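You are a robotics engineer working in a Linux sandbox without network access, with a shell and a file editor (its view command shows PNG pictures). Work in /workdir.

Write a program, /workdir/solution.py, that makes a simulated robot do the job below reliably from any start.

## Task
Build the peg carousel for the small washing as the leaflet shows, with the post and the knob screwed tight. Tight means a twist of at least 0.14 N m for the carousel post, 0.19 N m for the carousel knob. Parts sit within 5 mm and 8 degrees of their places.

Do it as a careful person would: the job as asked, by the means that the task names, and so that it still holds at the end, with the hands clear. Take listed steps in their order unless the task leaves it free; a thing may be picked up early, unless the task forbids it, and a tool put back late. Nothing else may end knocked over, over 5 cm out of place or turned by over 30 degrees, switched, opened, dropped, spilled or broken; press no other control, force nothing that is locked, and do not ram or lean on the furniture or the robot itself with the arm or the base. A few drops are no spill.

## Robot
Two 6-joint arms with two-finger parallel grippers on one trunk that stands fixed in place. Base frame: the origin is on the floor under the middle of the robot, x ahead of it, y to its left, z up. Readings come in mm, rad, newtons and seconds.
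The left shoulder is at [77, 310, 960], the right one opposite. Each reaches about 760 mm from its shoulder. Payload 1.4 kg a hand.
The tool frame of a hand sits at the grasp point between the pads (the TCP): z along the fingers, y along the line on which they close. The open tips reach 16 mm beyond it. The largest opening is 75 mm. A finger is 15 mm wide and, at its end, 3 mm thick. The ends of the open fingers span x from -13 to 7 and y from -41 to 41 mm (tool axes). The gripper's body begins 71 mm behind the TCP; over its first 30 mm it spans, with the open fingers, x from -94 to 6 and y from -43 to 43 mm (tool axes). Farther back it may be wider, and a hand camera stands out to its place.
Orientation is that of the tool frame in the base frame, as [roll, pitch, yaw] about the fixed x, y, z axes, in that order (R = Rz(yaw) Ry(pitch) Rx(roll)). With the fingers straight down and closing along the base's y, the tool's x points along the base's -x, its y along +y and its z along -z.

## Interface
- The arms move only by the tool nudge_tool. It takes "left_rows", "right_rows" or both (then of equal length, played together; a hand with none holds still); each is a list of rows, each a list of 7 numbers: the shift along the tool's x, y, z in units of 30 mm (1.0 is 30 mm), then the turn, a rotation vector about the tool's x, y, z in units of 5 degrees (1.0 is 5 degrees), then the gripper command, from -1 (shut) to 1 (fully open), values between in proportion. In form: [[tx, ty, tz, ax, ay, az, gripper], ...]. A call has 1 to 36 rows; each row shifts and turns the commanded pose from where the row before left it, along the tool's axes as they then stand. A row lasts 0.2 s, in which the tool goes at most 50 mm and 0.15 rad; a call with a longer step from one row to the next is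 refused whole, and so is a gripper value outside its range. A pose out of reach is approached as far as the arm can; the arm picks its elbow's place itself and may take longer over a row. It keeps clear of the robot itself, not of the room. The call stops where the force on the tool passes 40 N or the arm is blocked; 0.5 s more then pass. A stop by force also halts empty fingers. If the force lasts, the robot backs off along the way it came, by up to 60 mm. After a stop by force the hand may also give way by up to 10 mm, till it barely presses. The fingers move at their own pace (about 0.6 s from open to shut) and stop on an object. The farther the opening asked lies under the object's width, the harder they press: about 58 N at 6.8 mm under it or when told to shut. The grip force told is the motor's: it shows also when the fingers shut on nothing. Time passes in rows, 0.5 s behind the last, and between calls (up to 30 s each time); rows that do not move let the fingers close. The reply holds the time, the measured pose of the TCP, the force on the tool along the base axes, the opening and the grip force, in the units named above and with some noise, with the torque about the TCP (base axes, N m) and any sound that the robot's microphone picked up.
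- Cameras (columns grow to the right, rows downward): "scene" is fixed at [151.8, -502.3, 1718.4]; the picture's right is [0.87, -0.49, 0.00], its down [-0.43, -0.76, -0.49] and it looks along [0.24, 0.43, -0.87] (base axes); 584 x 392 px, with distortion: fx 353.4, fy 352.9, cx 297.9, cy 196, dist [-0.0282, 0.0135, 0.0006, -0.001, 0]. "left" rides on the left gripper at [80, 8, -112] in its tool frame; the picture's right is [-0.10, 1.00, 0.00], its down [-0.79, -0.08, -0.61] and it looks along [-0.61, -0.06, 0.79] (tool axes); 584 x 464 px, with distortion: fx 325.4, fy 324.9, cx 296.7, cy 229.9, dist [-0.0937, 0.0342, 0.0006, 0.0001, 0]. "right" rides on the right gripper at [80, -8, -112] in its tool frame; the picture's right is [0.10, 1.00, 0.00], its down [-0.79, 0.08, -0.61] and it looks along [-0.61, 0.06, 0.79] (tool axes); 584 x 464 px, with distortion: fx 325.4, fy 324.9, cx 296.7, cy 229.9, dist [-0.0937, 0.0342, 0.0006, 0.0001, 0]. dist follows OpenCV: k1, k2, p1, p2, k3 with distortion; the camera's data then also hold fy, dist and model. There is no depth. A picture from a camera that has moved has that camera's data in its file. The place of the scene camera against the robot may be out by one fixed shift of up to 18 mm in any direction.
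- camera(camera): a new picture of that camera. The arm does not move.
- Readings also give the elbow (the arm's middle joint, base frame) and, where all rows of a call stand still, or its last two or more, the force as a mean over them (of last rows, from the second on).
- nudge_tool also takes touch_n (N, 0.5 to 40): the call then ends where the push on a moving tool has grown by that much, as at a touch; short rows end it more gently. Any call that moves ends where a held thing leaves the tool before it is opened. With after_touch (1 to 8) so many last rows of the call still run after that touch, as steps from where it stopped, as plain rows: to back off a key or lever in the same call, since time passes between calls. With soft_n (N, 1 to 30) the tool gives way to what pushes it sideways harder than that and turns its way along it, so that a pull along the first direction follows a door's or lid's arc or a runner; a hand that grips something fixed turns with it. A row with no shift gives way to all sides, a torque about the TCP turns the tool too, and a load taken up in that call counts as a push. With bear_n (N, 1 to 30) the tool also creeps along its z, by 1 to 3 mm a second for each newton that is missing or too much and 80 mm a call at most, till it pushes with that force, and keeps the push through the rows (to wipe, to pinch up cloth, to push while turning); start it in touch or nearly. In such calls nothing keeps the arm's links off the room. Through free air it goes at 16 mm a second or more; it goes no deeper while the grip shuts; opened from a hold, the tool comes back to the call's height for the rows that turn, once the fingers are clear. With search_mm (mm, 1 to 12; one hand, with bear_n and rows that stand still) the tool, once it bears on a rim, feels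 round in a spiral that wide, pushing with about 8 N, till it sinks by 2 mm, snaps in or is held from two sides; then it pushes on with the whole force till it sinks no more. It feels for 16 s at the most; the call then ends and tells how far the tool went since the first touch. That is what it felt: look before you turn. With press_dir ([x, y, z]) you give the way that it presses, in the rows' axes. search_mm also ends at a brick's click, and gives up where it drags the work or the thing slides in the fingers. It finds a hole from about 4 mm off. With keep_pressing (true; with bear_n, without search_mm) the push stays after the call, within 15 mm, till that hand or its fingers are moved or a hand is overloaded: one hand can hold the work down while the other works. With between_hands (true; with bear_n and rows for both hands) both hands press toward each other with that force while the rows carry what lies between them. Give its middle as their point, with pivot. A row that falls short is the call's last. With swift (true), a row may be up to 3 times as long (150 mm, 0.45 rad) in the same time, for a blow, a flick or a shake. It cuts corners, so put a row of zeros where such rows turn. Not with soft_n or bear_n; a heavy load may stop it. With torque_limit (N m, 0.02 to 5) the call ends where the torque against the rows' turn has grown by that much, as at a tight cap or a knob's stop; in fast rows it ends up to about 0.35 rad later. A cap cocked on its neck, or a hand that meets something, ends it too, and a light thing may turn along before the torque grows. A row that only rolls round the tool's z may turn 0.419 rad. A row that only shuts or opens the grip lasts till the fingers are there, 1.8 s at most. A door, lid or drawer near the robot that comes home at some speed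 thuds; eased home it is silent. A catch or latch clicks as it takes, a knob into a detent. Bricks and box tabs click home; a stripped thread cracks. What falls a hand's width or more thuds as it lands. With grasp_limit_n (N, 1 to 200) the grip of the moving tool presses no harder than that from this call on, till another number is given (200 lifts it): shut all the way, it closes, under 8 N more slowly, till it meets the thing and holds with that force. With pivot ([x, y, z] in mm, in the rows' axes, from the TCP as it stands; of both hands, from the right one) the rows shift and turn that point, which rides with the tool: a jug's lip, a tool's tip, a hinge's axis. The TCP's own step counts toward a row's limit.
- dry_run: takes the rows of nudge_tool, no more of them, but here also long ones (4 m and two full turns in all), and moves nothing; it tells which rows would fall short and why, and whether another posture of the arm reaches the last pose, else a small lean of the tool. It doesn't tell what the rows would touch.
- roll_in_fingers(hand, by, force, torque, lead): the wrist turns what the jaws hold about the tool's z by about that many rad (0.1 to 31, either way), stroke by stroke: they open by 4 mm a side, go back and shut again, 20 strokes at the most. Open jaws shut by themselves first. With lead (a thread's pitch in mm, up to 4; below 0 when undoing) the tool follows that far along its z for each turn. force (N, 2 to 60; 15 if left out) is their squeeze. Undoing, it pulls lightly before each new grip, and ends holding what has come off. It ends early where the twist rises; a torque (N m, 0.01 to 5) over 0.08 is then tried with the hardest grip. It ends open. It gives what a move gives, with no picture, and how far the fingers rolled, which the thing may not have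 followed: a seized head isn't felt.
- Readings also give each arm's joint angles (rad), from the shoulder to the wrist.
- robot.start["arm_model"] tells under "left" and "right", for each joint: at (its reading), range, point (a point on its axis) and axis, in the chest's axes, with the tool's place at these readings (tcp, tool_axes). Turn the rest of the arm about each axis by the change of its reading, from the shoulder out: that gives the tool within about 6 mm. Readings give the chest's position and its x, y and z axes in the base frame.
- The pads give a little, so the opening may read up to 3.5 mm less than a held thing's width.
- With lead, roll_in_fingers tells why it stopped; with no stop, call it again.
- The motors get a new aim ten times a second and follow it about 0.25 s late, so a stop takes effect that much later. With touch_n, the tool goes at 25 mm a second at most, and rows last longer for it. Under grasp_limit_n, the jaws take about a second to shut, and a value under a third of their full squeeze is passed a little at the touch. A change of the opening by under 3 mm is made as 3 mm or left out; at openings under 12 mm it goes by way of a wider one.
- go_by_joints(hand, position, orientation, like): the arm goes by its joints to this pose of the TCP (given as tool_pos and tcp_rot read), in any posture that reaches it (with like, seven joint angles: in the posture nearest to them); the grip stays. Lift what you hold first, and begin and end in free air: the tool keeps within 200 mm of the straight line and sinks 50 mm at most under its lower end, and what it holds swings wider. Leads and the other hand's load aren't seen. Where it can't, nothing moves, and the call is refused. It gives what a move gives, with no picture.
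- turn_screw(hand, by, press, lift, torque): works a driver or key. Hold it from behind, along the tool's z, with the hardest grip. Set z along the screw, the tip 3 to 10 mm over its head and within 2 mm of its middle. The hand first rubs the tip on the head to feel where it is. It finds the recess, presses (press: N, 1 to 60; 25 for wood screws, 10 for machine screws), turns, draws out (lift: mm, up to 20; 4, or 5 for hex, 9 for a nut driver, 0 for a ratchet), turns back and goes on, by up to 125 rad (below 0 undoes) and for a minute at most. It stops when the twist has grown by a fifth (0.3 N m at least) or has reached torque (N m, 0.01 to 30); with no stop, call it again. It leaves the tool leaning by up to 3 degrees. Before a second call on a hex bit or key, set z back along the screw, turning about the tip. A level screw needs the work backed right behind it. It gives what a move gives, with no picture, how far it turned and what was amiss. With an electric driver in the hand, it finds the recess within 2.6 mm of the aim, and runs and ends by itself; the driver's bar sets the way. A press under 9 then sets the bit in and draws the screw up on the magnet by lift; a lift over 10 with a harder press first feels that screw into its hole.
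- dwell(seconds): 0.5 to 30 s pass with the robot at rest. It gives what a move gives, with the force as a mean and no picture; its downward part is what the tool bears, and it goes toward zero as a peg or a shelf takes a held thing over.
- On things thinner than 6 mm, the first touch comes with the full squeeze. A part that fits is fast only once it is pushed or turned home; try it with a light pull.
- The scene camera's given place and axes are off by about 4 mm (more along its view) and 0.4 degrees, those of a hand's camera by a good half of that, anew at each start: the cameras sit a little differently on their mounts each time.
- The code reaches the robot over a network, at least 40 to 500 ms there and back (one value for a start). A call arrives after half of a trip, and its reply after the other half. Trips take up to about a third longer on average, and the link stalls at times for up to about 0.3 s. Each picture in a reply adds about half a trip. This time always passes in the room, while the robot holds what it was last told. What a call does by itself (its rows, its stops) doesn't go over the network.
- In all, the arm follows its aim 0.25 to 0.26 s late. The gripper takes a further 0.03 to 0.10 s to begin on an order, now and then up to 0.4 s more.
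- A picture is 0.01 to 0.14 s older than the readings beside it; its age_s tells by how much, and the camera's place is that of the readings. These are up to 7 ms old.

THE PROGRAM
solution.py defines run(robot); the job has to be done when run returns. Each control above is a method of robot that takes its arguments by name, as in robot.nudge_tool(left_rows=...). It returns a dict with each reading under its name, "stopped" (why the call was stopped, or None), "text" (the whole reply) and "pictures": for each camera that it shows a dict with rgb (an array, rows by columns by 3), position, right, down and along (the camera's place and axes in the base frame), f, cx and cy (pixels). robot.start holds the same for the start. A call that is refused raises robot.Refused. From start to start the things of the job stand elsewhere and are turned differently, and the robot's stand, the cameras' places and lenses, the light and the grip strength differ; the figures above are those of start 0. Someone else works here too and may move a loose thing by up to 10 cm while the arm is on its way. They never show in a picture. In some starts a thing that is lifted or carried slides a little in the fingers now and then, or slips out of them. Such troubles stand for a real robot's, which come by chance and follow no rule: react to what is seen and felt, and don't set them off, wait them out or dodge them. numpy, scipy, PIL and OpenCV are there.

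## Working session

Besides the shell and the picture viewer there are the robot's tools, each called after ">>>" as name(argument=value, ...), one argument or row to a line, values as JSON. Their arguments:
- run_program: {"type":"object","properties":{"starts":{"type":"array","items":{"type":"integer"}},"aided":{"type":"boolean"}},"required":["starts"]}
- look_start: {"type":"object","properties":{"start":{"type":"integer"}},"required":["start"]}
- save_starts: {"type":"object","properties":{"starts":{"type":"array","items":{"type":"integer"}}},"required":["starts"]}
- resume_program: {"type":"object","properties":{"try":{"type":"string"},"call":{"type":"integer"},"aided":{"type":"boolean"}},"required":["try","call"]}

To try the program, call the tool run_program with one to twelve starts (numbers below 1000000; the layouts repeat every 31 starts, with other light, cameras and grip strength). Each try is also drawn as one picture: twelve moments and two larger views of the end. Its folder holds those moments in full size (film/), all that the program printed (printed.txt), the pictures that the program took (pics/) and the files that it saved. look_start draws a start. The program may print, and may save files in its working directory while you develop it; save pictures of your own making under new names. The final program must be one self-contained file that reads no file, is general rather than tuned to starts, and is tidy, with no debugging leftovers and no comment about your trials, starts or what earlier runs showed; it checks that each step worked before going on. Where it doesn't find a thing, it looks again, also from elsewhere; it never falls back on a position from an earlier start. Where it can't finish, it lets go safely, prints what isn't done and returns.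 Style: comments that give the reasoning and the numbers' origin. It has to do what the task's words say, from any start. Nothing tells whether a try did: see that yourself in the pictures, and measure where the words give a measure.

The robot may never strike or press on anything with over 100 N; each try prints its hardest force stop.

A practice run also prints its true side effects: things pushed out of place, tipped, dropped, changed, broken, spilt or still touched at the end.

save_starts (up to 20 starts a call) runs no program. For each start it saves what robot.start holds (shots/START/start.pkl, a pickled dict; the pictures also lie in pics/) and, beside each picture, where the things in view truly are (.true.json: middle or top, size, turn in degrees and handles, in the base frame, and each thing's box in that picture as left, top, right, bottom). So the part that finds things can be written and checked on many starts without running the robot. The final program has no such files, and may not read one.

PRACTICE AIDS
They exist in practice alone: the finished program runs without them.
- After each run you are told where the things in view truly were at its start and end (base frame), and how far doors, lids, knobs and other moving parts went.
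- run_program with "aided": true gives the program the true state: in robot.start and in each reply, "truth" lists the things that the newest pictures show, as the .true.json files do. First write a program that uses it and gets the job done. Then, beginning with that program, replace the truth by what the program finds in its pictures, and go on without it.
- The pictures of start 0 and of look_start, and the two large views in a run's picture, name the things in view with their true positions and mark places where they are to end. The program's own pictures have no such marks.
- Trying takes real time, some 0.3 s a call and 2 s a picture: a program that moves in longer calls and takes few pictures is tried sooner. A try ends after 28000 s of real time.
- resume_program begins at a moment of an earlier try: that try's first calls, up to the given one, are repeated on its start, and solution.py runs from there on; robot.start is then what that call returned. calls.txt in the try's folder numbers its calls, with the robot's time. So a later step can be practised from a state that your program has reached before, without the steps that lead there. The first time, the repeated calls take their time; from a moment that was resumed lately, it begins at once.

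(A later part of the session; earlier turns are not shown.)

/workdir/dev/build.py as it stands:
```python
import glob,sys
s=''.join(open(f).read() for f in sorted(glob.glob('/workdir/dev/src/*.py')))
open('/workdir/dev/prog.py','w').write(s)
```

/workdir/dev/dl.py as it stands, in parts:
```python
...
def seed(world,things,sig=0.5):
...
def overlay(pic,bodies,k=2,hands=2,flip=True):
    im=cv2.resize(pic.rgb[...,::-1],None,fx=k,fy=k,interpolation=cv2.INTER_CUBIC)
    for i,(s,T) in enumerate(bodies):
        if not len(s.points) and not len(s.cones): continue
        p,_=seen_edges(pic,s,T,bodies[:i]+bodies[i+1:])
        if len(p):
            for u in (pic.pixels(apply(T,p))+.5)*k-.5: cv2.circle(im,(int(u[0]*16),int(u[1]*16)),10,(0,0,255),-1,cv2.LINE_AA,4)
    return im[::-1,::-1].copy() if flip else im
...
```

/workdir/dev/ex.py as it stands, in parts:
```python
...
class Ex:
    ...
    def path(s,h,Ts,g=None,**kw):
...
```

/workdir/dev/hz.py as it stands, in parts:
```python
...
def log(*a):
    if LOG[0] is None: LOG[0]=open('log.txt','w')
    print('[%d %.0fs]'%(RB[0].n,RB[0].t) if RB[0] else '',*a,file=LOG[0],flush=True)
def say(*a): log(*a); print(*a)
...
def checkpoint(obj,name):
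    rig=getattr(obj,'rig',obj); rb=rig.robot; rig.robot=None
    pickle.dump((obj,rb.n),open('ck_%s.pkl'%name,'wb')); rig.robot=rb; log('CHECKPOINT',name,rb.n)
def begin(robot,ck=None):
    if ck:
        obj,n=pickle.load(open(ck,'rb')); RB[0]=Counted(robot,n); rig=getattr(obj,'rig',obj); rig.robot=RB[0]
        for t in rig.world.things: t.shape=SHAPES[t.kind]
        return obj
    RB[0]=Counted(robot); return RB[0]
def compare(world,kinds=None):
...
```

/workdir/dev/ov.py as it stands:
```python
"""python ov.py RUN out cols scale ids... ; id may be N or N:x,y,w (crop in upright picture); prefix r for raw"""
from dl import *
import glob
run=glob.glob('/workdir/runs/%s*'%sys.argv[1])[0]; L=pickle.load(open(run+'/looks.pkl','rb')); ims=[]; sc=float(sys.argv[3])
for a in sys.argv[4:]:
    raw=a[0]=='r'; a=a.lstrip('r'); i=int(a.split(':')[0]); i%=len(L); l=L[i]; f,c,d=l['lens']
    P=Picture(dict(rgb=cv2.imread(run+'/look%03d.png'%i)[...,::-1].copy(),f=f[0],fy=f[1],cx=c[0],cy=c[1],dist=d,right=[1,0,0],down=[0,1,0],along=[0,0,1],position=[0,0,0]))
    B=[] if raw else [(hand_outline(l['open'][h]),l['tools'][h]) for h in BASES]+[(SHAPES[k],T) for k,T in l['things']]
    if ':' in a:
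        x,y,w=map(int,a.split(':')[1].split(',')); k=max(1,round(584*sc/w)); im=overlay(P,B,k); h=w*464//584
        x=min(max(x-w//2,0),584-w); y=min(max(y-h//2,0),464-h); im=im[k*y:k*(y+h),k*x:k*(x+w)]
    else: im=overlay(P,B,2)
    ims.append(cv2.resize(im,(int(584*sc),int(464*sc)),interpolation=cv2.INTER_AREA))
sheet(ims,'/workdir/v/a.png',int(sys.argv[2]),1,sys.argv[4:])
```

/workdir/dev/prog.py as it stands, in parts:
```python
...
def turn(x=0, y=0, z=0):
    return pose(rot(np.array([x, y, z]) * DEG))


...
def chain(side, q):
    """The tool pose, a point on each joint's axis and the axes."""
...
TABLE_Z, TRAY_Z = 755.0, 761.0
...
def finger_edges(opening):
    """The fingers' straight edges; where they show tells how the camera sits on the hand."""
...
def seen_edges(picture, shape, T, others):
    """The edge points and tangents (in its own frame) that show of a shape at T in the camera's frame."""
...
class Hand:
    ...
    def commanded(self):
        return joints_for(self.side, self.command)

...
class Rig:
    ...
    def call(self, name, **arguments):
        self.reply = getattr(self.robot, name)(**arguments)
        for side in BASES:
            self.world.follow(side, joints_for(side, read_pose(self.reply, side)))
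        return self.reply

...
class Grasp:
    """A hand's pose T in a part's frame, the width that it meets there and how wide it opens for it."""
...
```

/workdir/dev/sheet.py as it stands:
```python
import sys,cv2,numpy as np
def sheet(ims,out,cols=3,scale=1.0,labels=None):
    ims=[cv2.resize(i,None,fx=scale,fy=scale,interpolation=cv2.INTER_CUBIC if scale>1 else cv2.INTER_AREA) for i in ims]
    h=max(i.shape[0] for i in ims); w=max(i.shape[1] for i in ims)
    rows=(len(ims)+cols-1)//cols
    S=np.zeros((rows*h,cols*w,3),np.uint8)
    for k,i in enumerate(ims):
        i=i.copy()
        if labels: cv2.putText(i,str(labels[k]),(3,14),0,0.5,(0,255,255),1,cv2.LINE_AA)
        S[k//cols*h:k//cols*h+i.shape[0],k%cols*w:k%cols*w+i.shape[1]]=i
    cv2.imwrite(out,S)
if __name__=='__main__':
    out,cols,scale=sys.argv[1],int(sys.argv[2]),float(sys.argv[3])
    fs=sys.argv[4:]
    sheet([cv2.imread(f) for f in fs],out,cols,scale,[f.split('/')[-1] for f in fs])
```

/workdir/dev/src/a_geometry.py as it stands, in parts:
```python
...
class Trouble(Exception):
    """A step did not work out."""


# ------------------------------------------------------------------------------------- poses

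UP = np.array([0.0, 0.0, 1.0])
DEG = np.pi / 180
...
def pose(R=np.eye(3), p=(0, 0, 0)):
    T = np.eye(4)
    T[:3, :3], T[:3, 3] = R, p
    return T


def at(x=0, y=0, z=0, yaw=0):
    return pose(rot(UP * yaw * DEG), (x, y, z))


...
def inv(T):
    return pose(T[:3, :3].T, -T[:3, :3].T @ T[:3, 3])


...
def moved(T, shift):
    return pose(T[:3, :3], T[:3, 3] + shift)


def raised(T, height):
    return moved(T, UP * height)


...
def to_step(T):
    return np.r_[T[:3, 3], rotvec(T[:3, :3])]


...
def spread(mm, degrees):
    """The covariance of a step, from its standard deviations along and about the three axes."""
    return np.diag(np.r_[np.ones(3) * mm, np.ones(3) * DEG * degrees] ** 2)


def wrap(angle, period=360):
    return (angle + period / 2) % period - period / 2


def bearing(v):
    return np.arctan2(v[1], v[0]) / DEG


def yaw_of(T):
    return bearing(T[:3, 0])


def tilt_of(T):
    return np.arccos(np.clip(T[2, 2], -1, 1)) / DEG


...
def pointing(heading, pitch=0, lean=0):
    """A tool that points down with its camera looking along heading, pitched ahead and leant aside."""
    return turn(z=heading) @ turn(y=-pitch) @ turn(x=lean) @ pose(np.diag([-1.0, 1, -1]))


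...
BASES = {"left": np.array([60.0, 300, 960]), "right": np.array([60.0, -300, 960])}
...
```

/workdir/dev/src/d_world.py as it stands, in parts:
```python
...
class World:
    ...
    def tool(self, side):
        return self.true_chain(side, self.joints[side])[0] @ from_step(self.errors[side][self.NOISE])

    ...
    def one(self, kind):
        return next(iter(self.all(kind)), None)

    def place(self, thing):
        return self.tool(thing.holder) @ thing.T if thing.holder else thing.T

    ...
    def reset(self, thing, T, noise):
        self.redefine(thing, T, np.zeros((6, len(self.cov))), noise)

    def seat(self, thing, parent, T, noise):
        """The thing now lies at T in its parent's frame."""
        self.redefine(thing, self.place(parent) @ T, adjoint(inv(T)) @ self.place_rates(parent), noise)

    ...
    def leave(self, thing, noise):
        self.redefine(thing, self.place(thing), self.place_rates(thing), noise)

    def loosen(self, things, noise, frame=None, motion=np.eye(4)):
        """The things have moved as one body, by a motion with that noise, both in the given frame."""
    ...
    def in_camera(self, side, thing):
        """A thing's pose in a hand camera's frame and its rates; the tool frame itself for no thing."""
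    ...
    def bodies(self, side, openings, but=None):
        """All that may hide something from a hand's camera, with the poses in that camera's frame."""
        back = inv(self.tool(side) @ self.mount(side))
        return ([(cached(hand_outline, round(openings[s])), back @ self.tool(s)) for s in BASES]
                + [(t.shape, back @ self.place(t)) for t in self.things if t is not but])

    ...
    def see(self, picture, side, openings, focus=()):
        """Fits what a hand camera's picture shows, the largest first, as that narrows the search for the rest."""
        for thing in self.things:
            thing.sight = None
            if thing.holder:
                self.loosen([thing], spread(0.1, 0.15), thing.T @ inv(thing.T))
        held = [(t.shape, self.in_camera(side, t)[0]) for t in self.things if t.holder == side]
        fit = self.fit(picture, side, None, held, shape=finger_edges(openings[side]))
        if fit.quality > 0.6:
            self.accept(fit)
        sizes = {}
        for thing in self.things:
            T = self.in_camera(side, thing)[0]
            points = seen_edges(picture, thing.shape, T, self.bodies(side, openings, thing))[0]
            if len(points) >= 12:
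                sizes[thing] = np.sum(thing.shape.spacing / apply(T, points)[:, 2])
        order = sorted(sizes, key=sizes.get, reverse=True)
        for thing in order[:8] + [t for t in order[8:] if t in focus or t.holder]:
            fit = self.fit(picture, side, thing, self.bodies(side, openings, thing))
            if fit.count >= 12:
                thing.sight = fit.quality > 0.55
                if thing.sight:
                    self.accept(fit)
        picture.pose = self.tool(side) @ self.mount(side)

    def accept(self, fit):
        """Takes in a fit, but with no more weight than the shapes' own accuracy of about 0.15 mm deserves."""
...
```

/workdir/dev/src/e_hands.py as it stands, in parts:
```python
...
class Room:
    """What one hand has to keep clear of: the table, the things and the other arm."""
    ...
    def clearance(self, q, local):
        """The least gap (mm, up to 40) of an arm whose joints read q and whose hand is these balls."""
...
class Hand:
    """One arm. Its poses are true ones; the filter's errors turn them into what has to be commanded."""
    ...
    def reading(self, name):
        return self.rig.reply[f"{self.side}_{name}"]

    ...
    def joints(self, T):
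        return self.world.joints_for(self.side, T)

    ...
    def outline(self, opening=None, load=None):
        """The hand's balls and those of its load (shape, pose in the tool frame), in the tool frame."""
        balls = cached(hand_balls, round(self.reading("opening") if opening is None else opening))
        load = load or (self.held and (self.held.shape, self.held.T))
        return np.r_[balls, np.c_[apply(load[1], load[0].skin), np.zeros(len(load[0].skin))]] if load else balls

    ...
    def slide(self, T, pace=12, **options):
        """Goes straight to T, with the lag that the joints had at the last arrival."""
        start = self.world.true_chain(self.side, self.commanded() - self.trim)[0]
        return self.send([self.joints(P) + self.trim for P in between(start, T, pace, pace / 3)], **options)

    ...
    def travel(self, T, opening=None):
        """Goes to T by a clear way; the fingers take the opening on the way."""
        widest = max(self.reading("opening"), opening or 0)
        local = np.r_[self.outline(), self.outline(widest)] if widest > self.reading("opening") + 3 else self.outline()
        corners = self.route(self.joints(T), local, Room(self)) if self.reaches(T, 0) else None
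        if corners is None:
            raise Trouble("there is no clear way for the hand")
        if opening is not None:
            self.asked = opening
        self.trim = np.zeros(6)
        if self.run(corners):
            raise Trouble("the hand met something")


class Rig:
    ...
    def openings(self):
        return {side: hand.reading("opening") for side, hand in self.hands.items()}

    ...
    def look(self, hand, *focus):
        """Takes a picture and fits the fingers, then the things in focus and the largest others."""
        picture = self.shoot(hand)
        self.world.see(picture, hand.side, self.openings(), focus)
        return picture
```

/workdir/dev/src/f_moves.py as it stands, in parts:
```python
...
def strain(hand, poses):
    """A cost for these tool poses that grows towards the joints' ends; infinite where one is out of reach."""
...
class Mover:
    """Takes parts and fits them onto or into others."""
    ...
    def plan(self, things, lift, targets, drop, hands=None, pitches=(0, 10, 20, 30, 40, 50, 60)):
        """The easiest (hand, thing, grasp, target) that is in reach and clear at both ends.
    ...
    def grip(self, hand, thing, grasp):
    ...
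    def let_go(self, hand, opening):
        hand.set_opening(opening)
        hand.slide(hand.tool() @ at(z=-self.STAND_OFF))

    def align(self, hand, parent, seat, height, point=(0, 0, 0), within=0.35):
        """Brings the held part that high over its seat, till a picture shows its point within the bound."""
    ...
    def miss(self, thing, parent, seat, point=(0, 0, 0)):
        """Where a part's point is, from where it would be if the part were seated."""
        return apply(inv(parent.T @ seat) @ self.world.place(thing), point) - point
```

```bash
cd /workdir/dev; python3 - <<'EOF'
s=open('ov.py').read()
s=s.replace("    if ':' in a:","    if B: B.append((finger_edges(l['open'][l['side']]),l['tools'][l['side']]))\n    if ':' in a:")
open('ov.py','w').write(s)
s=open('dl.py').read()
s=s.replace("p,_=seen_edges(pic,s,T,bodies[:i]+bodies[i+1:])","p,_=seen_edges(pic,s,T,bodies[:i]+bodies[i+1:] if len(s.corners) else [])")
open('dl.py','w').write(s)
EOF
python3 ov.py 006 3 0.8 0:290,200,400 4:290,220,220 10:290,220,220
```

```text
(no output)
```

View /workdir/v/a.png

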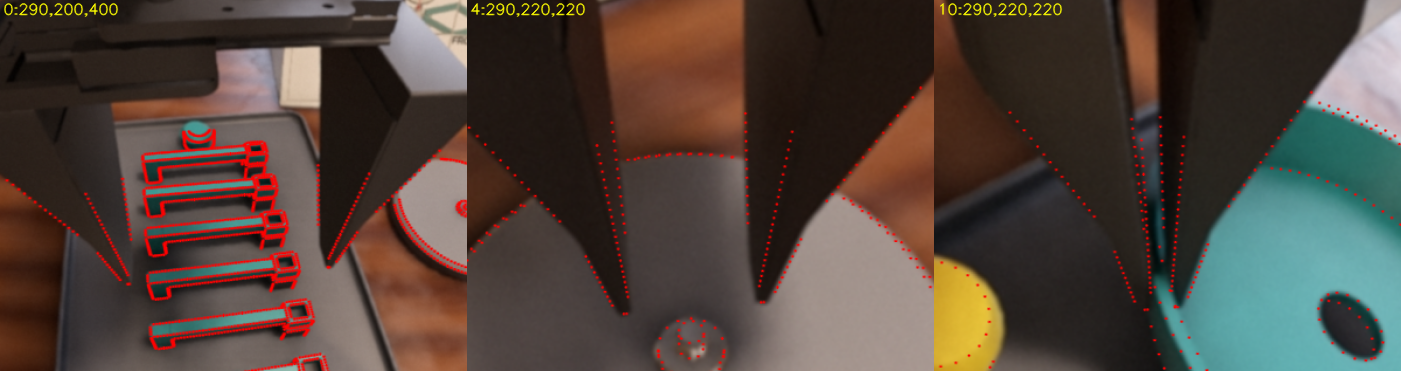

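```bash
cd /workdir/dev; python3 - <<'EOF'
p='/workdir/dev/src/d_world.py'; s=open(p).read()
s=s.replace('''        held = [(t.shape, self.in_camera(side, t)[0]) for t in self.things if t.holder == side]
        fit = self.fit(picture, side, None, held, shape=finger_edges(openings[side]))
        if fit.quality > 0.6:
            self.accept(fit)
''','''        if openings[side] > 40:
            fit = self.fit(picture, side, None, [], shape=finger_edges(openings[side]))
            if fit.quality > 0.55:
                self.accept(fit)
''')
open(p,'w').write(s)
p='/workdir/dev/src/f_moves.py'; s=open(p).read()
s+='''
    def watch(self, hand, point, distance=190, heading=None, pitch=15, skip=()):
        """Brings a hand's camera to where it sees a point from about that distance, heading and pitch."""
        room, local, mount = Room(hand), hand.outline(75), self.world.mount(hand.side)
        radial = bearing(point - BASES[hand.side])
        options = []
        for turned, tipped, far, angle in itertools.product(range(-90, 91, 15), range(0, 51, 10), (1, 1.25, 1.6, 2.2), (15, 30)):
            R = pointing(radial + turned, tipped)
            seen = mount[:3, 3] + far * distance * np.array([-np.sin(angle * DEG), 0, np.cos(angle * DEG)])
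            T = at(*point) @ R @ at(*-seen)
            off = abs(wrap(radial + turned - (radial if heading is None else heading)))
            if not any(abs(wrap(radial + turned - h)) < 25 for h in skip):
                options.append((strain(hand, [T]) + 0.6 * off + 0.7 * abs(tipped + angle - 20 - pitch) + 70 * far, T))
        for cost, T in sorted((o for o in options if o[0] < np.inf), key=lambda o: o[0]):
            if room.clearance(hand.joints(T), local) > 16:
                try:
                    hand.travel(T, 75)
                    return bearing(T[:3, 2] - T[:3, 0])
                except NoWay:
                    continue
        raise Trouble("no camera can get a view")

    def drag_foot(self, hand, goal):
        """Slides the foot by its stud. It takes about 12 N, at which the soft arm trails by some 50 mm."""
        foot = self.world.one("foot")
        goal = at(*goal[:2], TABLE_Z, yaw_of(foot.T))
        _, _, grasp, _ = self.plan([foot], 5, lambda _: [goal], 5, [hand])
        self.grip(hand, foot, grasp)
        aim = self.world.place(foot)
        for _ in range(6):
            rest = (goal[:3, 3] - self.world.place(foot)[:3, 3]) * [1, 1, 0]
            if np.linalg.norm(rest) < 8:
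                break
            aim = moved(aim, rest)
            hand.slide(raised(aim, 10) @ grasp.T, 10)
        for _ in range(2):
            hand.slide(at(*self.world.place(foot)[:2, 3], TABLE_Z, yaw_of(foot.T if not foot.holder else self.world.place(foot))) @ grasp.T, 10)
        P = self.world.place(foot)
        self.world.reset(foot, at(*P[:2, 3], TABLE_Z, yaw_of(P)), spread([3, 3, 0.05], [0.03, 0.03, 0.01]))
        self.let_go(hand, 30)
        self.rig.look(hand, foot)
'''
open(p,'w').write(s)
p='/workdir/dev/src/a_geometry.py'; s=open(p).read()
s=s.replace('''    """A step did not work out."""
''','''    """A step did not work out."""


class NoWay(Trouble):
    """A pose can't be reached by a clear way; nothing has moved."""
''');open(p,'w').write(s)
p='/workdir/dev/src/e_hands.py'; s=open(p).read()
s=s.replace('raise Trouble("there is no clear way','raise NoWay("there is no clear way');open(p,'w').write(s)
EOF
python3 build.py
cat >> hz.py <<'EOF'
_arr=Hand.arrive
def arrive(s,T,*a,**k):
    m=_arr(s,T,*a,**k); log('arrive',s.side,'%.2f'%m); return m
Hand.arrive=arrive
def st(h): return '%s p%s op %.1f F%s M%s'%(h.side,h.tool()[:3,3].round(1),h.reading('opening'),h.reading('contact_force'),h.reading('ft_torque'))
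def deg(s): return (s*[1,1,1,1/DEG,1/DEG,1/DEG]).round(2)
EOF
cat > /workdir/solution.py <<'EOF'
import sys; sys.path.insert(0,'/workdir/dev')
from hz import *
def run(robot):
    t0=time.time()
    rb=begin(robot); M=Mover(rb); W=M.world; seed(W,rb.truth); L,R=M.hands['left'],M.hands['right']
    for h in (L,R):
        for hd,p in ((0,0),(35 if h is R else -35,25)):
            c=W.one('arm tray' if h is L else 'peg tray').T[:3,3]
            h.travel(pose(pointing(hd,p)[:3,:3],[c[0]-120,c[1],1000 if h is R else 960])); M.rig.look(h)
    foot=W.one('foot'); hub=W.one('hub').T
    M.drag_foot(L,(hub[0,3]+15,hub[1,3]+360)); say('goal',hub[:2,3]+[15,360],compare(W,['foot']))
    L.travel(pose(pointing(0,10)[:3,:3],[280,450,950]))
    dish=W.one('dish'); seats=[at(z=20,yaw=y) for y in range(0,360,15)]
    h,_,g,k=M.plan([dish],30,lambda t:[foot.T@s for s in seats],35,[R]); say('dish',h.side,g.cost,k)
    M.grip(h,dish,g)
    h.slide(raised(h.tool(),30)); W.loosen([dish],spread(1,3),np.eye(4)); M.rig.look(h)
    h.travel(raised(foot.T@seats[k],35)@inv(dish.T)); M.rig.look(h,foot)
    say('align',M.align(h,foot,seats[k],7,within=.8))
    h.slide(foot.T@raised(seats[k],-.5)@inv(dish.T),pace=4); M.rig.look(h,foot); say('down',M.miss(dish,foot,seats[k]))
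    W.seat(dish,foot,seats[k],spread([1,1,.1],[.1,.1,.01])); M.let_go(h,g.opening); M.rig.look(h,dish,foot)
    checkpoint(M,'dish')
    post=W.one('post'); seats=[at(z=32,yaw=y) for y in range(0,360,15)]
    h,_,g,k=M.plan([post],50,lambda t:[foot.T@s for s in seats],25); say('post',h.side,g.cost,k); M.k=k; M.g=g
    M.grip(h,post,g); say(st(h))
    h.slide(raised(h.tool(),55),6); W.loosen([post],spread(.5,1.5),np.eye(4)); M.rig.look(h); say('in hand',deg(to_step(g.T@post.T)))
    h.travel(raised(foot.T@seats[k],25)@inv(post.T)); M.rig.look(h,foot)
    a=M.watch(L,foot.T[:3,3]+[0,0,55],200,heading=-90); M.rig.look(L,foot,post); say(a,M.miss(post,foot,seats[k]))
    a=M.watch(L,foot.T[:3,3]+[0,0,55],200,heading=0,skip=[a]); M.rig.look(L,foot,post); say(a,M.miss(post,foot,seats[k]))
    for i in range(4):
        h.arrive(foot.T@raised(seats[k],3)@inv(post.T),point=post.T[:3,3],tries=2); M.rig.look(L,foot,post); m=M.miss(post,foot,seats[k]); say(m,tilt_of(W.place(post)))
        if np.hypot(*m[:2])<.5: break
    checkpoint(M,'hover')
    for z in (0,-3,-6,-10,-15):
        h.slide(foot.T@raised(seats[k],z)@inv(post.T),pace=3); M.rig.look(L,foot,post); say(z,M.miss(post,foot,seats[k]),st(h),M.rig.reply['text'][-60:] if 'sound' in M.rig.reply['text'] else '')
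    checkpoint(M,'pressed'); say(time.time()-t0)
EOF
```

```text
(no output)
```

>>> run_program(
  starts=[0],
  aided=true,
)

```text
start 0: the program ran to its end; ended at 127 s after 88 calls; force stops 0; side effects: carousel post is still touched; picture: runs/009_start0/film.png
truly, at the start (base frame, mm): carousel foot middle [521.0, 179.0, 771.0], turned -175.0 degrees; drip dish middle [576.0, -136.0, 772.0], turned -92.0 degrees; carousel hub middle [375.0, -236.0, 785.0], turned -92.0 degrees; carousel arm middle [357.0, 423.0, 778.0], turned -83.0 degrees; hanging peg middle [356.0, -72.0, 793.0], turned -92.0 degrees; carousel arm middle [401.0, 428.0, 778.0], turned -83.0 degrees; hanging peg middle [354.0, -134.0, 793.0], turned -92.0 degrees; carousel arm middle [445.0, 434.0, 778.0], turned -83.0 degrees; hanging peg middle [418.0, -75.0, 793.0], turned -92.0 degrees; carousel arm middle [488.0, 440.0, 778.0], turned -83.0 degrees; hanging peg middle [416.0, -137.0, 793.0], turned -92.0 degrees; carousel arm middle [532.0, 445.0, 778.0], turned -83.0 degrees; hanging peg middle [480.0, -77.0, 793.0], turned -92.0 degrees; carousel arm middle [576.0, 451.0, 778.0], turned -83.0 degrees; hanging peg middle [467.0, -166.0, 793.0], turned 86.0 degrees; clamp disc middle [489.0, -241.0, 768.0], turned -92.0 degrees
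truly, at the end (base frame, mm): carousel foot middle [400.0, 124.0, 771.0], turned -129.0 degrees; drip dish middle [400.0, 125.0, 786.0], turned -24.0 degrees; carousel hub middle [375.0, -236.0, 785.0], turned -92.0 degrees; hanging peg middle [356.0, -72.0, 793.0], turned -92.0 degrees; carousel arm middle [401.0, 428.0, 778.0], turned -83.0 degrees; hanging peg middle [354.0, -134.0, 793.0], turned -92.0 degrees; carousel arm middle [445.0, 434.0, 778.0], turned -83.0 degrees; hanging peg middle [418.0, -75.0, 793.0], turned -92.0 degrees; carousel arm middle [488.0, 440.0, 778.0], turned -83.0 degrees; hanging peg middle [416.0, -137.0, 793.0], turned -92.0 degrees; carousel arm middle [532.0, 445.0, 778.0], turned -83.0 degrees; hanging peg middle [480.0, -77.0, 793.0], turned -92.0 degrees; carousel arm middle [576.0, 451.0, 778.0], turned -83.0 degrees; hanging peg middle [467.0, -166.0, 793.0], turned 86.0 degrees; clamp disc middle [489.0, -241.0, 768.0], turned -92.0 degrees; carousel post middle [400.0, 124.0, 890.0], turned -40.0 degrees
goal [390.01 124.19] foot [400. 124. 771.] tilt 0 yaw -129.0 d[-0.3  0.6  0. ]
dish right 0 10
align [0.24 0.37 5.29]
down [-0.09  0.48  0.08]
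post right 40 9
right p[ 589.3 -264.1  939. ] op 13.0 F[-4.1, -0.1, 0.6] M[-0.08, 0.07, 0.04]
in hand [-0.65 -2.02  0.42  0.1   0.32  0.37]
-72.35910481702095 [ 3.1  -0.08 25.08]
-27.356954067023008 [ 3.83 -1.79 25.15]
[-0.55  0.58  1.53] 0.11826943398682882
[-0.57 -1.24  2.64] 0.15770961804069344
[ 0.75 -0.2   3.35] 0.08810706383183374
[-0.53 -2.2   0.48] 0.3200787172283411
0 [-0.38  0.27 -0.11] right p[400.4 124.8 964.6] op 13.0 F[-2.3, -2.8, -2.0] M[0.0, 0.01, 0.07] 
-3 [ 0.02  0.44 -1.58] right p[400.7 125.2 963.1] op 13.0 F[-0.3, 0.4, 0.8] M[-0.05, -0.02, -0.01] 
-6 [ 0.51  0.12 -2.74] right p[400.6 124.8 961.9] op 13.0 F[-0.3, -1.1, 8.0] M[-0.16, 0.17, 0.04] 
-10 [ 1.42  0.31 -3.29] right p[401.5 123.6 961.3] op 13.0 F[-3.4, -3.2, 10.6] M[-0.36, 0.11, -0.01] 
-15 [ 1.71  0.62 -3.57] right p[401.1 123.8 960.9] op 13.0 F[-4.3, -4.7, 15.8] M[-0.58, 0.23, -0.02] 
139.17104148864746
```

```bash
cd /workdir; grep -E "look|CHECK" runs/009_start0/log.txt | tail -16| cut -c1-170; cd dev; python3 ov.py 009 3 0.8 -14 -12 -11 -10 -5:290,300,200 r-2:290,300,200
```

```text
[56 86s] look 17 right post 0.79/0.3
[60 90s] look 18 right post* 0.83/1.3
[62 95s] look 19 right post* 0.82/2.3 arm 0.84/1.5 arm 0.88/0.1 arm 0.88/0.2 arm 0.91/0.0 arm 0.86/0.1 arm t 0.65/0.3 arm 0.91/0.2
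[64 100s] look 20 left fing 0.84/0.2 dish 0.68/5.0 foot 0.68/0.1 peg t 0.59/2.6 hub 0.52/0.2 post* 0.60(c0.6)/2.4 peg 0.71/0.0 peg 0.62/0.0 peg 0.85/0.0
[66 104s] look 21 left fing 0.89/0.1 dish 0.60/2.6 foot 0.79/0.4 peg t 0.54/0.5 hub 0.57/0.1 post* 0.88/1.5 peg 0.81/0.0 peg 0.80/0.1 peg 0.61/0.0
[69 108s] look 22 left fing 0.90/0.1 dish 0.60/0.2 foot 0.79/0.2 peg t 0.55/0.6 hub 0.57/0.1 post* 0.86/0.6 peg 0.80/0.0 peg 0.85/0.1 peg 0.63/0.0
[72 112s] look 23 left fing 0.90/0.0 dish 0.59/0.1 foot 0.79/0.2 peg t 0.53/0.4 hub 0.57/0.1 post* 0.88/0.5 peg 0.81/0.0 peg 0.83/0.1 peg 0.63/0.0
[75 116s] look 24 left fing 0.90/0.0 dish 0.59/0.2 foot 0.79/0.2 peg t 0.54/0.3 hub 0.57/0.1 post* 0.86/0.5 peg 0.81/0.0 peg 0.86/0.1 peg 0.62/0.0
[78 119s] look 25 left fing 0.90/0.0 dish 0.59/0.2 foot 0.78/0.2 peg t 0.54/0.4 hub 0.56/0.1 post* 0.86/1.6 peg 0.81/0.0 peg 0.85/0.1 peg 0.61/0.0
[78 119s] CHECKPOINT hover 78
[80 121s] look 26 left fing 0.90/0.0 dish 0.60/0.2 foot 0.79/0.2 peg t 0.55/0.4 hub 0.57/0.0 post* 0.87/1.9 peg 0.81/0.0 peg 0.86/0.1 peg 0.65/0.0
[82 122s] look 27 left fing 0.90/0.0 dish 0.60/0.1 foot 0.80/0.2 peg t 0.54/0.4 hub 0.57/0.1 post* 0.83/1.1 peg 0.81/0.0 peg 0.86/0.1 peg 0.65/0.0
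[84 124s] look 28 left fing 0.90/0.0 dish 0.59/0.4 foot 0.78/0.2 peg t 0.53/0.3 hub 0.57/0.6 post* 0.84/1.1 peg 0.81/0.0 peg 0.87/0.1 peg 0.63/0.0
[86 125s] look 29 left fing 0.90/0.0 dish 0.60/0.2 foot 0.79/0.2 peg t 0.53/0.3 hub 0.56/0.1 post* 0.83(c0.6)/1.2 peg 0.83/0.0 peg 0.87/0.1 peg 0.66/0.0
[88 126s] look 30 left fing 0.90/0.0 dish 0.59/0.2 foot 0.82/0.2 peg t 0.53/0.4 hub 0.57/0.1 post* 0.79/2.1 peg 0.81/0.0 peg 0.84/0.1 peg 0.64/0.0
[88 126s] CHECKPOINT pressed 88
```

View /workdir/v/a.png

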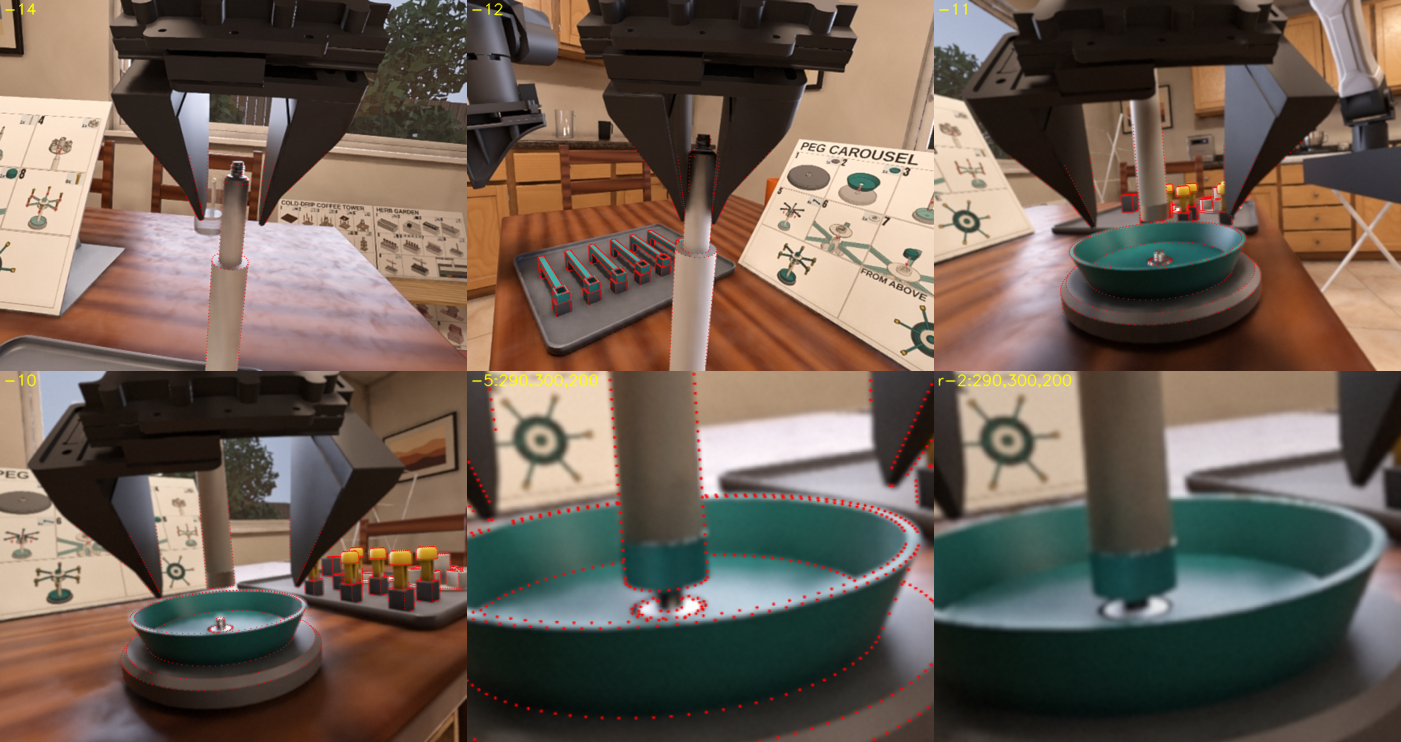

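```bash
cat > /workdir/solution.py <<'EOF'
import sys; sys.path.insert(0,'/workdir/dev')
from hz import *
def run(robot):
    M=begin(robot,'/workdir/runs/009_start0/ck_pressed.pkl'); W=M.world; L,R=M.hands['left'],M.hands['right']; h=R
    foot,post=W.one('foot'),W.one('post'); seat=at(z=32,yaw=15*M.k)
    h.slide(foot.T@raised(seat,-2)@inv(post.T),pace=3); M.rig.look(L,foot,post); say(M.miss(post,foot,seat),st(h))
    W.leave(post,spread([.5,.5,.5],[2,2,.01])); M.let_go(h,34); M.rig.look(L,foot,post); say('released',M.miss(post,foot,seat),tilt_of(post.T))
    M.rig.look(R,post); say(M.miss(post,foot,seat),tilt_of(post.T))
    R.travel(pose(pointing(0,10)[:3,:3],[300,-250,1000]))
    hd=bearing(foot.T[:3,3]-BASES['left'])
    g=Grasp(at(z=188)@turn(z=-yaw_of(post.T))@pointing(hd),14,0)
    M.grip(L,post,g); say(st(L),M.miss(post,foot,seat)); checkpoint(M,'regrip')
    W.leave(post,spread([.5,.5,2],[.5,.5,.01]))
    M.watch(R,foot.T[:3,3]+[0,0,55],200); M.rig.look(R,foot,post); say(M.miss(post,foot,seat))
    checkpoint(M,'regrip2')
    for by in (3,6,12):
        r=M.rig.call('roll_in_fingers',hand='left',by=by,force=30,torque=0.2,lead=1.0); say(r['text'][:200].replace('\n','|'),'...',r['text'][-250:].replace('\n','|'),[k for k in r if not k.startswith(('left','right'))])
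        W.loosen([post],spread([.5,.5,2],[.5,.5,.01])); M.rig.look(R,foot,post); say(M.miss(post,foot,seat),st(L),W.joints['left']/DEG,RB[0].t)
EOF
```

```text
(no output)
```

>>> resume_program(
  try="009_start0",
  call=88,
  aided=true,
)

```text
start 0: the program ran to its end; ended at 296 s after 22 calls; force stops 0; side effects: carousel post is still touched; picture: runs/010_start0/film.png
truly, at the start (base frame, mm): carousel foot middle [521.0, 179.0, 771.0], turned -175.0 degrees; drip dish middle [576.0, -136.0, 772.0], turned -92.0 degrees; carousel hub middle [375.0, -236.0, 785.0], turned -92.0 degrees; carousel arm middle [357.0, 423.0, 778.0], turned -83.0 degrees; hanging peg middle [356.0, -72.0, 793.0], turned -92.0 degrees; carousel arm middle [401.0, 428.0, 778.0], turned -83.0 degrees; hanging peg middle [354.0, -134.0, 793.0], turned -92.0 degrees; carousel arm middle [445.0, 434.0, 778.0], turned -83.0 degrees; hanging peg middle [418.0, -75.0, 793.0], turned -92.0 degrees; carousel arm middle [488.0, 440.0, 778.0], turned -83.0 degrees; hanging peg middle [416.0, -137.0, 793.0], turned -92.0 degrees; carousel arm middle [532.0, 445.0, 778.0], turned -83.0 degrees; hanging peg middle [480.0, -77.0, 793.0], turned -92.0 degrees; carousel arm middle [576.0, 451.0, 778.0], turned -83.0 degrees; hanging peg middle [467.0, -166.0, 793.0], turned 86.0 degrees; clamp disc middle [489.0, -241.0, 768.0], turned -92.0 degrees
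truly, at the end (base frame, mm): carousel foot middle [422.0, 111.0, 771.0], turned -157.0 degrees; drip dish middle [422.0, 111.0, 786.0], turned -52.0 degrees; carousel hub middle [375.0, -236.0, 785.0], turned -92.0 degrees; carousel arm middle [357.0, 423.0, 778.0], turned -83.0 degrees; hanging peg middle [356.0, -72.0, 793.0], turned -92.0 degrees; carousel arm middle [401.0, 428.0, 778.0], turned -83.0 degrees; hanging peg middle [354.0, -134.0, 793.0], turned -92.0 degrees; carousel arm middle [445.0, 434.0, 778.0], turned -83.0 degrees; hanging peg middle [418.0, -75.0, 793.0], turned -92.0 degrees; carousel arm middle [488.0, 440.0, 778.0], turned -83.0 degrees; hanging peg middle [416.0, -137.0, 793.0], turned -92.0 degrees; carousel arm middle [532.0, 445.0, 778.0], turned -83.0 degrees; hanging peg middle [480.0, -77.0, 793.0], turned -92.0 degrees; carousel arm middle [576.0, 451.0, 778.0], turned -83.0 degrees; hanging peg middle [467.0, -166.0, 793.0], turned 86.0 degrees; clamp disc middle [489.0, -241.0, 768.0], turned -92.0 degrees
[ 1.07  0.36 -2.6 ] right p[401.8 124.6 962. ] op 13.0 F[-3.9, -4.9, -0.5] M[0.1, -0.4, -0.06]
released [ 1.1   0.19 -2.9 ] 0.5482173925962883
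[-0.11 -0.07 -2.45] 0.46332640397649205
left p[390.8 129.  974.8] op 12.4 F[2.9, -3.4, 1.6] M[-0.01, 0.03, -0.01] [-0.41 -0.3  -2.45]
[ 0.22 -1.2  -2.23]
time_s: 189.2|left_tool_pos: [390.9, 112.1, 977.4]|left_tcp_rot: [3.14, 0.065, 2.81]|left_contact_force: [-2.2, 1.5, -1.0]|left_mean force: [-2.1, 0.8, -1.25]|left_ft_torque: [-0.04, 0.02, 0.02]|left_ ... sp_force: 0.0|right_joint angles: [0.904, 0.454, 0.0, 2.108, -0.309, 1.55, 0.051]|right_elbow: [144.0, -193.0, 1197.1]|chest position: [0.0, -0.1, 960.0]|chest axes: [[1.0, 0.0, 0.0], [0.0, 1.0, 0.0], [0.0, 0.0, 1.0]]|fingers rolled: 3.002|strokes: 3 ['stopped', 'text', 'time_s', 'chest position', 'chest axes', 'fingers rolled', 'strokes', 'truth', 'pictures']
[-0.21 -1.76 -1.89] left p[390.2 123.2 977.2] op 41.2 F[-2.2, 1.5, -1.0] M[-0.04, 0.02, 0.02] [-28.78  31.69  63.99  80.66   0.72   9.76] 189.2
time_s: 228.2|left_tool_pos: [405.1, 105.4, 970.7]|left_tcp_rot: [-3.112, 0.07, -3.002]|left_contact_force: [1.1, 0.3, 0.5]|left_mean force: [-0.48, 0.23, -0.39]|left_ft_torque: [-0.03, 0.0, 0.02]|lef ... p_force: 0.1|right_joint angles: [0.904, 0.454, 0.0, 2.108, -0.311, 1.548, 0.049]|right_elbow: [144.0, -193.0, 1197.1]|chest position: [0.0, -0.1, 960.0]|chest axes: [[1.0, 0.0, 0.0], [0.0, 1.0, 0.0], [0.0, 0.0, 1.0]]|fingers rolled: 6.004|strokes: 5 ['stopped', 'text', 'time_s', 'chest position', 'chest axes', 'fingers rolled', 'strokes', 'truth', 'pictures']
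[ 0.29 -2.5  -3.11] left p[405.2 115.6 969.8] op 22.0 F[1.1, 0.3, 0.5] M[-0.03, 0.0, 0.02] [-26.21  33.    63.48  79.25   0.85  34.11] 228.2
time_s: 295.6|left_tool_pos: [428.2, 94.5, 957.7]|left_tcp_rot: [-3.103, 0.087, 3.11]|left_contact_force: [-3.7, 2.2, -1.8]|left_mean force: [-3.55, 1.92, -2.67]|left_ft_torque: [0.04, -0.01, 0.02]|le ... _force: 0.0|right_joint angles: [0.904, 0.456, 0.0, 2.108, -0.314, 1.548, 0.047]|right_elbow: [144.0, -193.0, 1197.1]|chest position: [0.0, -0.1, 960.0]|chest axes: [[1.0, 0.0, 0.0], [0.0, 1.0, 0.0], [0.0, 0.0, 1.0]]|fingers rolled: 12.008|strokes: 8 ['stopped', 'text', 'time_s', 'chest position', 'chest axes', 'fingers rolled', 'strokes', 'truth', 'pictures']
[ 0.3  -2.51 -3.11] left p[427.5 104.7 957. ] op 21.8 F[-3.7, 2.2, -1.8] M[0.04, -0.01, 0.02] [-26.69  39.75  55.4   79.4    0.09  24.78] 295.6
```

```bash
cd /workdir; cat runs/010_start0/log.txt | grep -E "look" | cut -c1-150; cd dev; python3 ov.py 010 4 0.6 1 2 4 5 r5:290,300,200 r6:290,300,200 r7:290,300,200 r8
```

```text
[90 128s] look 0 left fing 0.90/0.0 dish 0.55/0.8 foot 0.76/0.3 peg t 0.50/0.7 hub 0.56/0.8 post* 0.80/2.3 peg 0.73/0.0 peg 0.75/0.1 peg 0.58/0.0
[93 131s] look 1 left fing 0.90/0.0 dish 0.61/0.1 foot 0.80/0.2 peg t 0.53/0.2 hub 0.57/0.2 post 0.78/0.4 peg 0.82/0.0 peg 0.88/0.1 peg 0.65/0.0
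[94 131s] look 2 right post 0.82/1.9 arm 0.86/2.4 arm 0.85/0.2 arm 0.81/0.1 arm t 0.69/0.2 arm 0.88/0.0 knob 0.74/1.7
[97 146s] look 3 left peg t 0.62/4.6 hub 0.60/0.5 post 0.50/0.4 dish 0.72/0.7 disc 0.67/0.1 foot 0.69/0.1 peg 0.72/0.0 peg 0.56/0.1
[100 150s] look 4 left hub 0.60/1.5 dish 0.77/2.2 peg t 0.67/0.1 post 0.61/0.4 foot 0.67/0.2 disc 0.60/0.2 peg 0.72/0.0 peg 0.71/0.1
[104 158s] look 5 right fing 0.93/0.1 dish 0.80/2.9 foot 0.90/0.2 arm 0.82/0.5 post 0.90/1.2 arm t 0.73/0.3 arm 0.69/0.1 arm 0.76/0.0 arm 0.66/0.0
[106 189s] look 6 right fing 0.92/0.0 dish 0.51/0.7 foot 0.61/3.0 arm 0.54/0.6 post 0.81/1.0 arm t 0.70/1.3 arm 0.71/0.2 arm 0.54/0.0 arm 0.65/0.0
[108 228s] look 7 right fing 0.93/0.0 dish 0.43/0.8 foot 0.81/2.9 arm 0.53/0.4 post 0.91/1.6 arm t 0.66/1.4 arm 0.69/0.1 arm 0.56/0.1 arm 0.66/0.0
[110 296s] look 8 right fing 0.91/0.0 dish 0.19/0.1 foot 0.13/0.8 arm 0.85/1.9 post 0.48(c0.3)/2.3 arm t 0.75/0.1 arm 0.68/0.2 arm 0.78/0.0 arm 0.69/0
```

View /workdir/v/a.png

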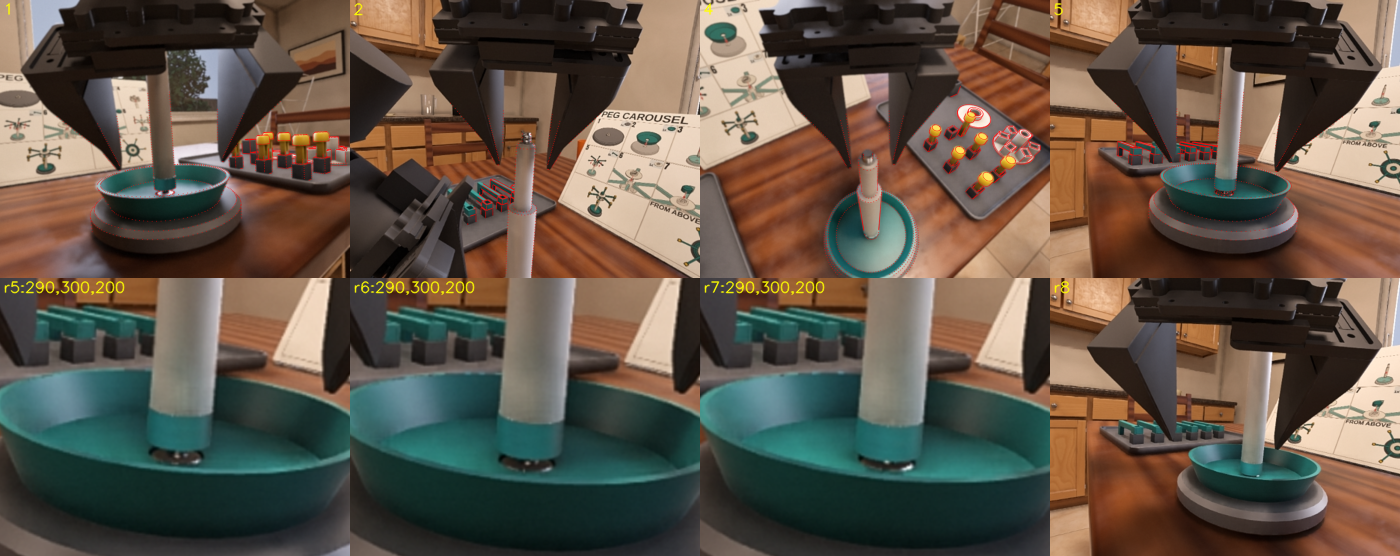

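```bash
cd /workdir/dev; python3 ov.py 010 3 0.8 3:300,330,260 4:290,320,260 2:300,300,300; python3 - <<'EOF'
from hz import *
M,n=pickle.load(open('../runs/010_start0/ck_regrip.pkl','rb')); W=M.world; p=W.one('post'); L=M.hands['left']
print(deg(to_step(p.T)),deg(to_step(W.place(p))),L.tool()[:3,3],L.trim/DEG,(L.commanded()-W.joints['left'])/DEG)
for h in BASES: e=W.errors[h]; print(h,e[:6]/DEG,e[6:9],e[9:15]/DEG,e[15:18],e[18:21]/DEG)
EOF
```

```text
[-18.16  -1.45 189.61 -18.71 176.78  -0.08] [399.26 124.2  784.58   0.16   0.29 -39.11] [390.78 129.04 974.82] [ 0.14 -0.42  0.29  2.02  0.48  0.48] [ 0.08 -0.01 -0.27 -0.09  0.41  0.14]
left [-0.55  0.96 -0.09  5.11 -0.73  4.68] [22.29  8.91 -1.34] [ 0.   -0.08  0.09 -0.45  0.19  0.02] [-1.34  0.71  1.01] [0.12 0.21 0.  ]
right [ 0.8  -0.14 -0.39  1.32 -2.84  1.3 ] [ 5.17  2.26 -1.02] [0.   0.03 0.05 0.34 0.51 0.03] [ 1.03 -0.33  3.33] [ 0.16 -0.18 -0.12]
```

View /workdir/v/a.png

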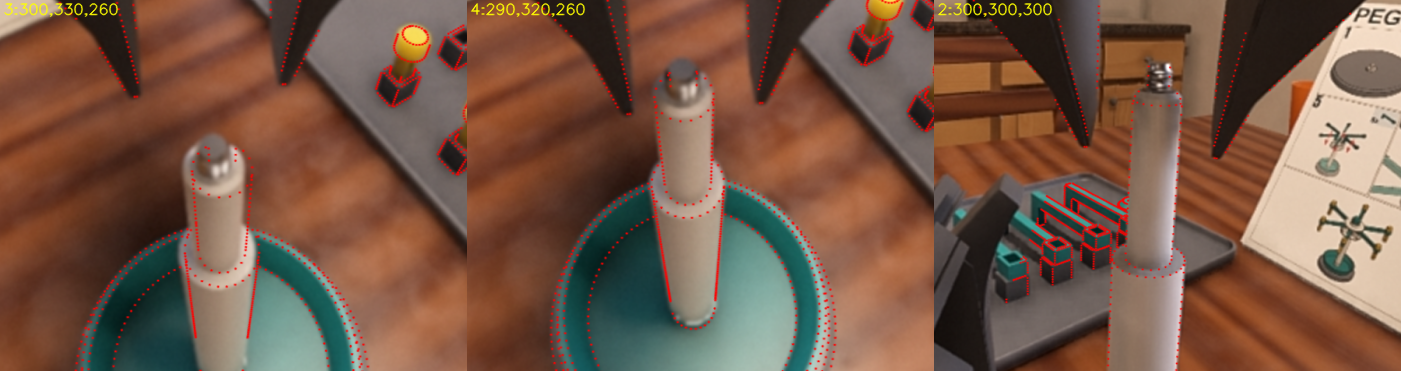

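```bash
cat > /workdir/solution.py <<'EOF'
import sys; sys.path.insert(0,'/workdir/dev')
from hz import *
def run(robot):
    rb=begin(robot); M=Mover(rb); W=M.world; h=M.hands['left']
    def dry(q):
        s=to_step(inv(h.command)@chain('left',q)[0]); return rb.dry_run(left_rows=[[float(v) for v in (*s[:3]/30,*s[3:]/DEG/5,1)]])['text'][:150]
    base=np.array([-20,30,62,84,0,0.])
    h.run([base*DEG])
    for j,vals in ((3,(84,86,87,88,89)),(2,(30,26,24,22,18)),(5,(110,115,117,119))):
        for v in vals:
            q=base.copy(); q[j]=v
            if j==2: q[1]=60; q[3]=50
            h.run([q*DEG]); say(j,v,((W.joints['left']-q*DEG)/DEG).round(1),h.reading('contact_force'),dry(q*DEG)[:110])
EOF
```

```text
(no output)
```

>>> run_program(
  starts=[0],
  aided=true,
)

```text
start 0: the program ran to its end; ended at 23 s after 29 calls; force stops 1, the hardest at 40 N; side effects: none; picture: runs/011_start0/film.png
truly, at the start (base frame, mm): carousel foot middle [521.0, 179.0, 771.0], turned -175.0 degrees; drip dish middle [576.0, -136.0, 772.0], turned -92.0 degrees; carousel hub middle [375.0, -236.0, 785.0], turned -92.0 degrees; carousel arm middle [357.0, 423.0, 778.0], turned -83.0 degrees; hanging peg middle [356.0, -72.0, 793.0], turned -92.0 degrees; carousel arm middle [401.0, 428.0, 778.0], turned -83.0 degrees; hanging peg middle [354.0, -134.0, 793.0], turned -92.0 degrees; carousel arm middle [445.0, 434.0, 778.0], turned -83.0 degrees; hanging peg middle [418.0, -75.0, 793.0], turned -92.0 degrees; carousel arm middle [488.0, 440.0, 778.0], turned -83.0 degrees; hanging peg middle [416.0, -137.0, 793.0], turned -92.0 degrees; carousel arm middle [532.0, 445.0, 778.0], turned -83.0 degrees; hanging peg middle [480.0, -77.0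, 793.0], turned -92.0 degrees; carousel arm middle [576.0, 451.0, 778.0], turned -83.0 degrees; hanging peg middle [467.0, -166.0, 793.0], turned 86.0 degrees; clamp disc middle [489.0, -241.0, 768.0], turned -92.0 degrees
truly, at the end (base frame, mm): carousel foot middle [521.0, 179.0, 771.0], turned -175.0 degrees; drip dish middle [576.0, -136.0, 772.0], turned -92.0 degrees; carousel hub middle [375.0, -236.0, 785.0], turned -92.0 degrees; carousel arm middle [357.0, 423.0, 778.0], turned -83.0 degrees; hanging peg middle [356.0, -72.0, 793.0], turned -92.0 degrees; carousel arm middle [401.0, 428.0, 778.0], turned -83.0 degrees; hanging peg middle [354.0, -134.0, 793.0], turned -92.0 degrees; carousel arm middle [445.0, 434.0, 778.0], turned -83.0 degrees; hanging peg middle [418.0, -75.0, 793.0], turned -92.0 degrees; carousel arm middle [488.0, 440.0, 778.0], turned -83.0 degrees; hanging peg middle [416.0, -137.0, 793.0], turned -92.0 degrees; carousel arm middle [532.0, 445.0, 778.0], turned -83.0 degrees; hanging peg middle [480.0, -77.0, 793.0], turned -92.0 degrees; carousel arm middle [576.0, 451.0, 778.0], turned -83.0 degrees; hanging peg middle [467.0, -166.0, 793.0], turned 86.0 degrees; clamp disc middle [489.0, -241.0, 768.0], turned -92.0 degrees
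3 84 [-0.2 -0.1 -0.3 -1.  -0.2 -0.2] [-2.5, 2.0, -1.4] every row is in reach
3 86 [-0.1 -0.2  0.1 -3.  -0.2 -0.2] [0.7, -0.4, 1.4] every row is in reach
3 87 [-0.1 -0.2  0.4 -4.  -0.2 -0.2] [-1.3, 1.8, -1.4] every row is in reach
3 88 [-0.1 -0.2  0.5 -4.9 -0.3 -0.2] [1.9, -1.2, -0.1] every row is in reach
3 89 [-0.1 -0.6  1.3 -5.8 -0.3 -0.1] [2.8, -0.8, -0.1] every row is in reach
2 30 [-0.1 -0.6  0.9 -1.1  0.5 -0.4] [-3.5, 0.5, -1.3] every row is in reach
2 26 [-0.2 -1.5  3.9 -1.9  0.5 -0.3] [5.1, -1.6, 0.5] every row is in reach
2 24 [-0.1 -1.8  4.6 -2.7  0.5 -0.2] [2.1, -0.8, -0.5] every row is in reach
2 22 [-0.1 -1.1  5.9 -2.4  0.5 -0.3] [-32.8, 11.9, -16.5] every row is in reach
2 18 [-0.1 -0.5  9.9 -1.2  0.5 -0.3] [2.2, -0.1, -0.2] every row is in reach
5 110 [-0.  -0.7  0.8 -1.7 -0.3 -1. ] [1.8, -1.4, 0.8] every row is in reach
5 115 [-0.  -0.9  0.8 -1.6 -0.2 -1.2] [0.9, -0.8, 1.0] every row is in reach
5 117 [-0.  -0.9  0.7 -1.5 -0.4 -0.8] [-1.2, 0.6, -0.9] every row is in reach
5 119 [ 0.1 -0.8  0.7 -1.3 -0.4 -1.8] [1.9, -1.0, 0.8] every row is in reach
```

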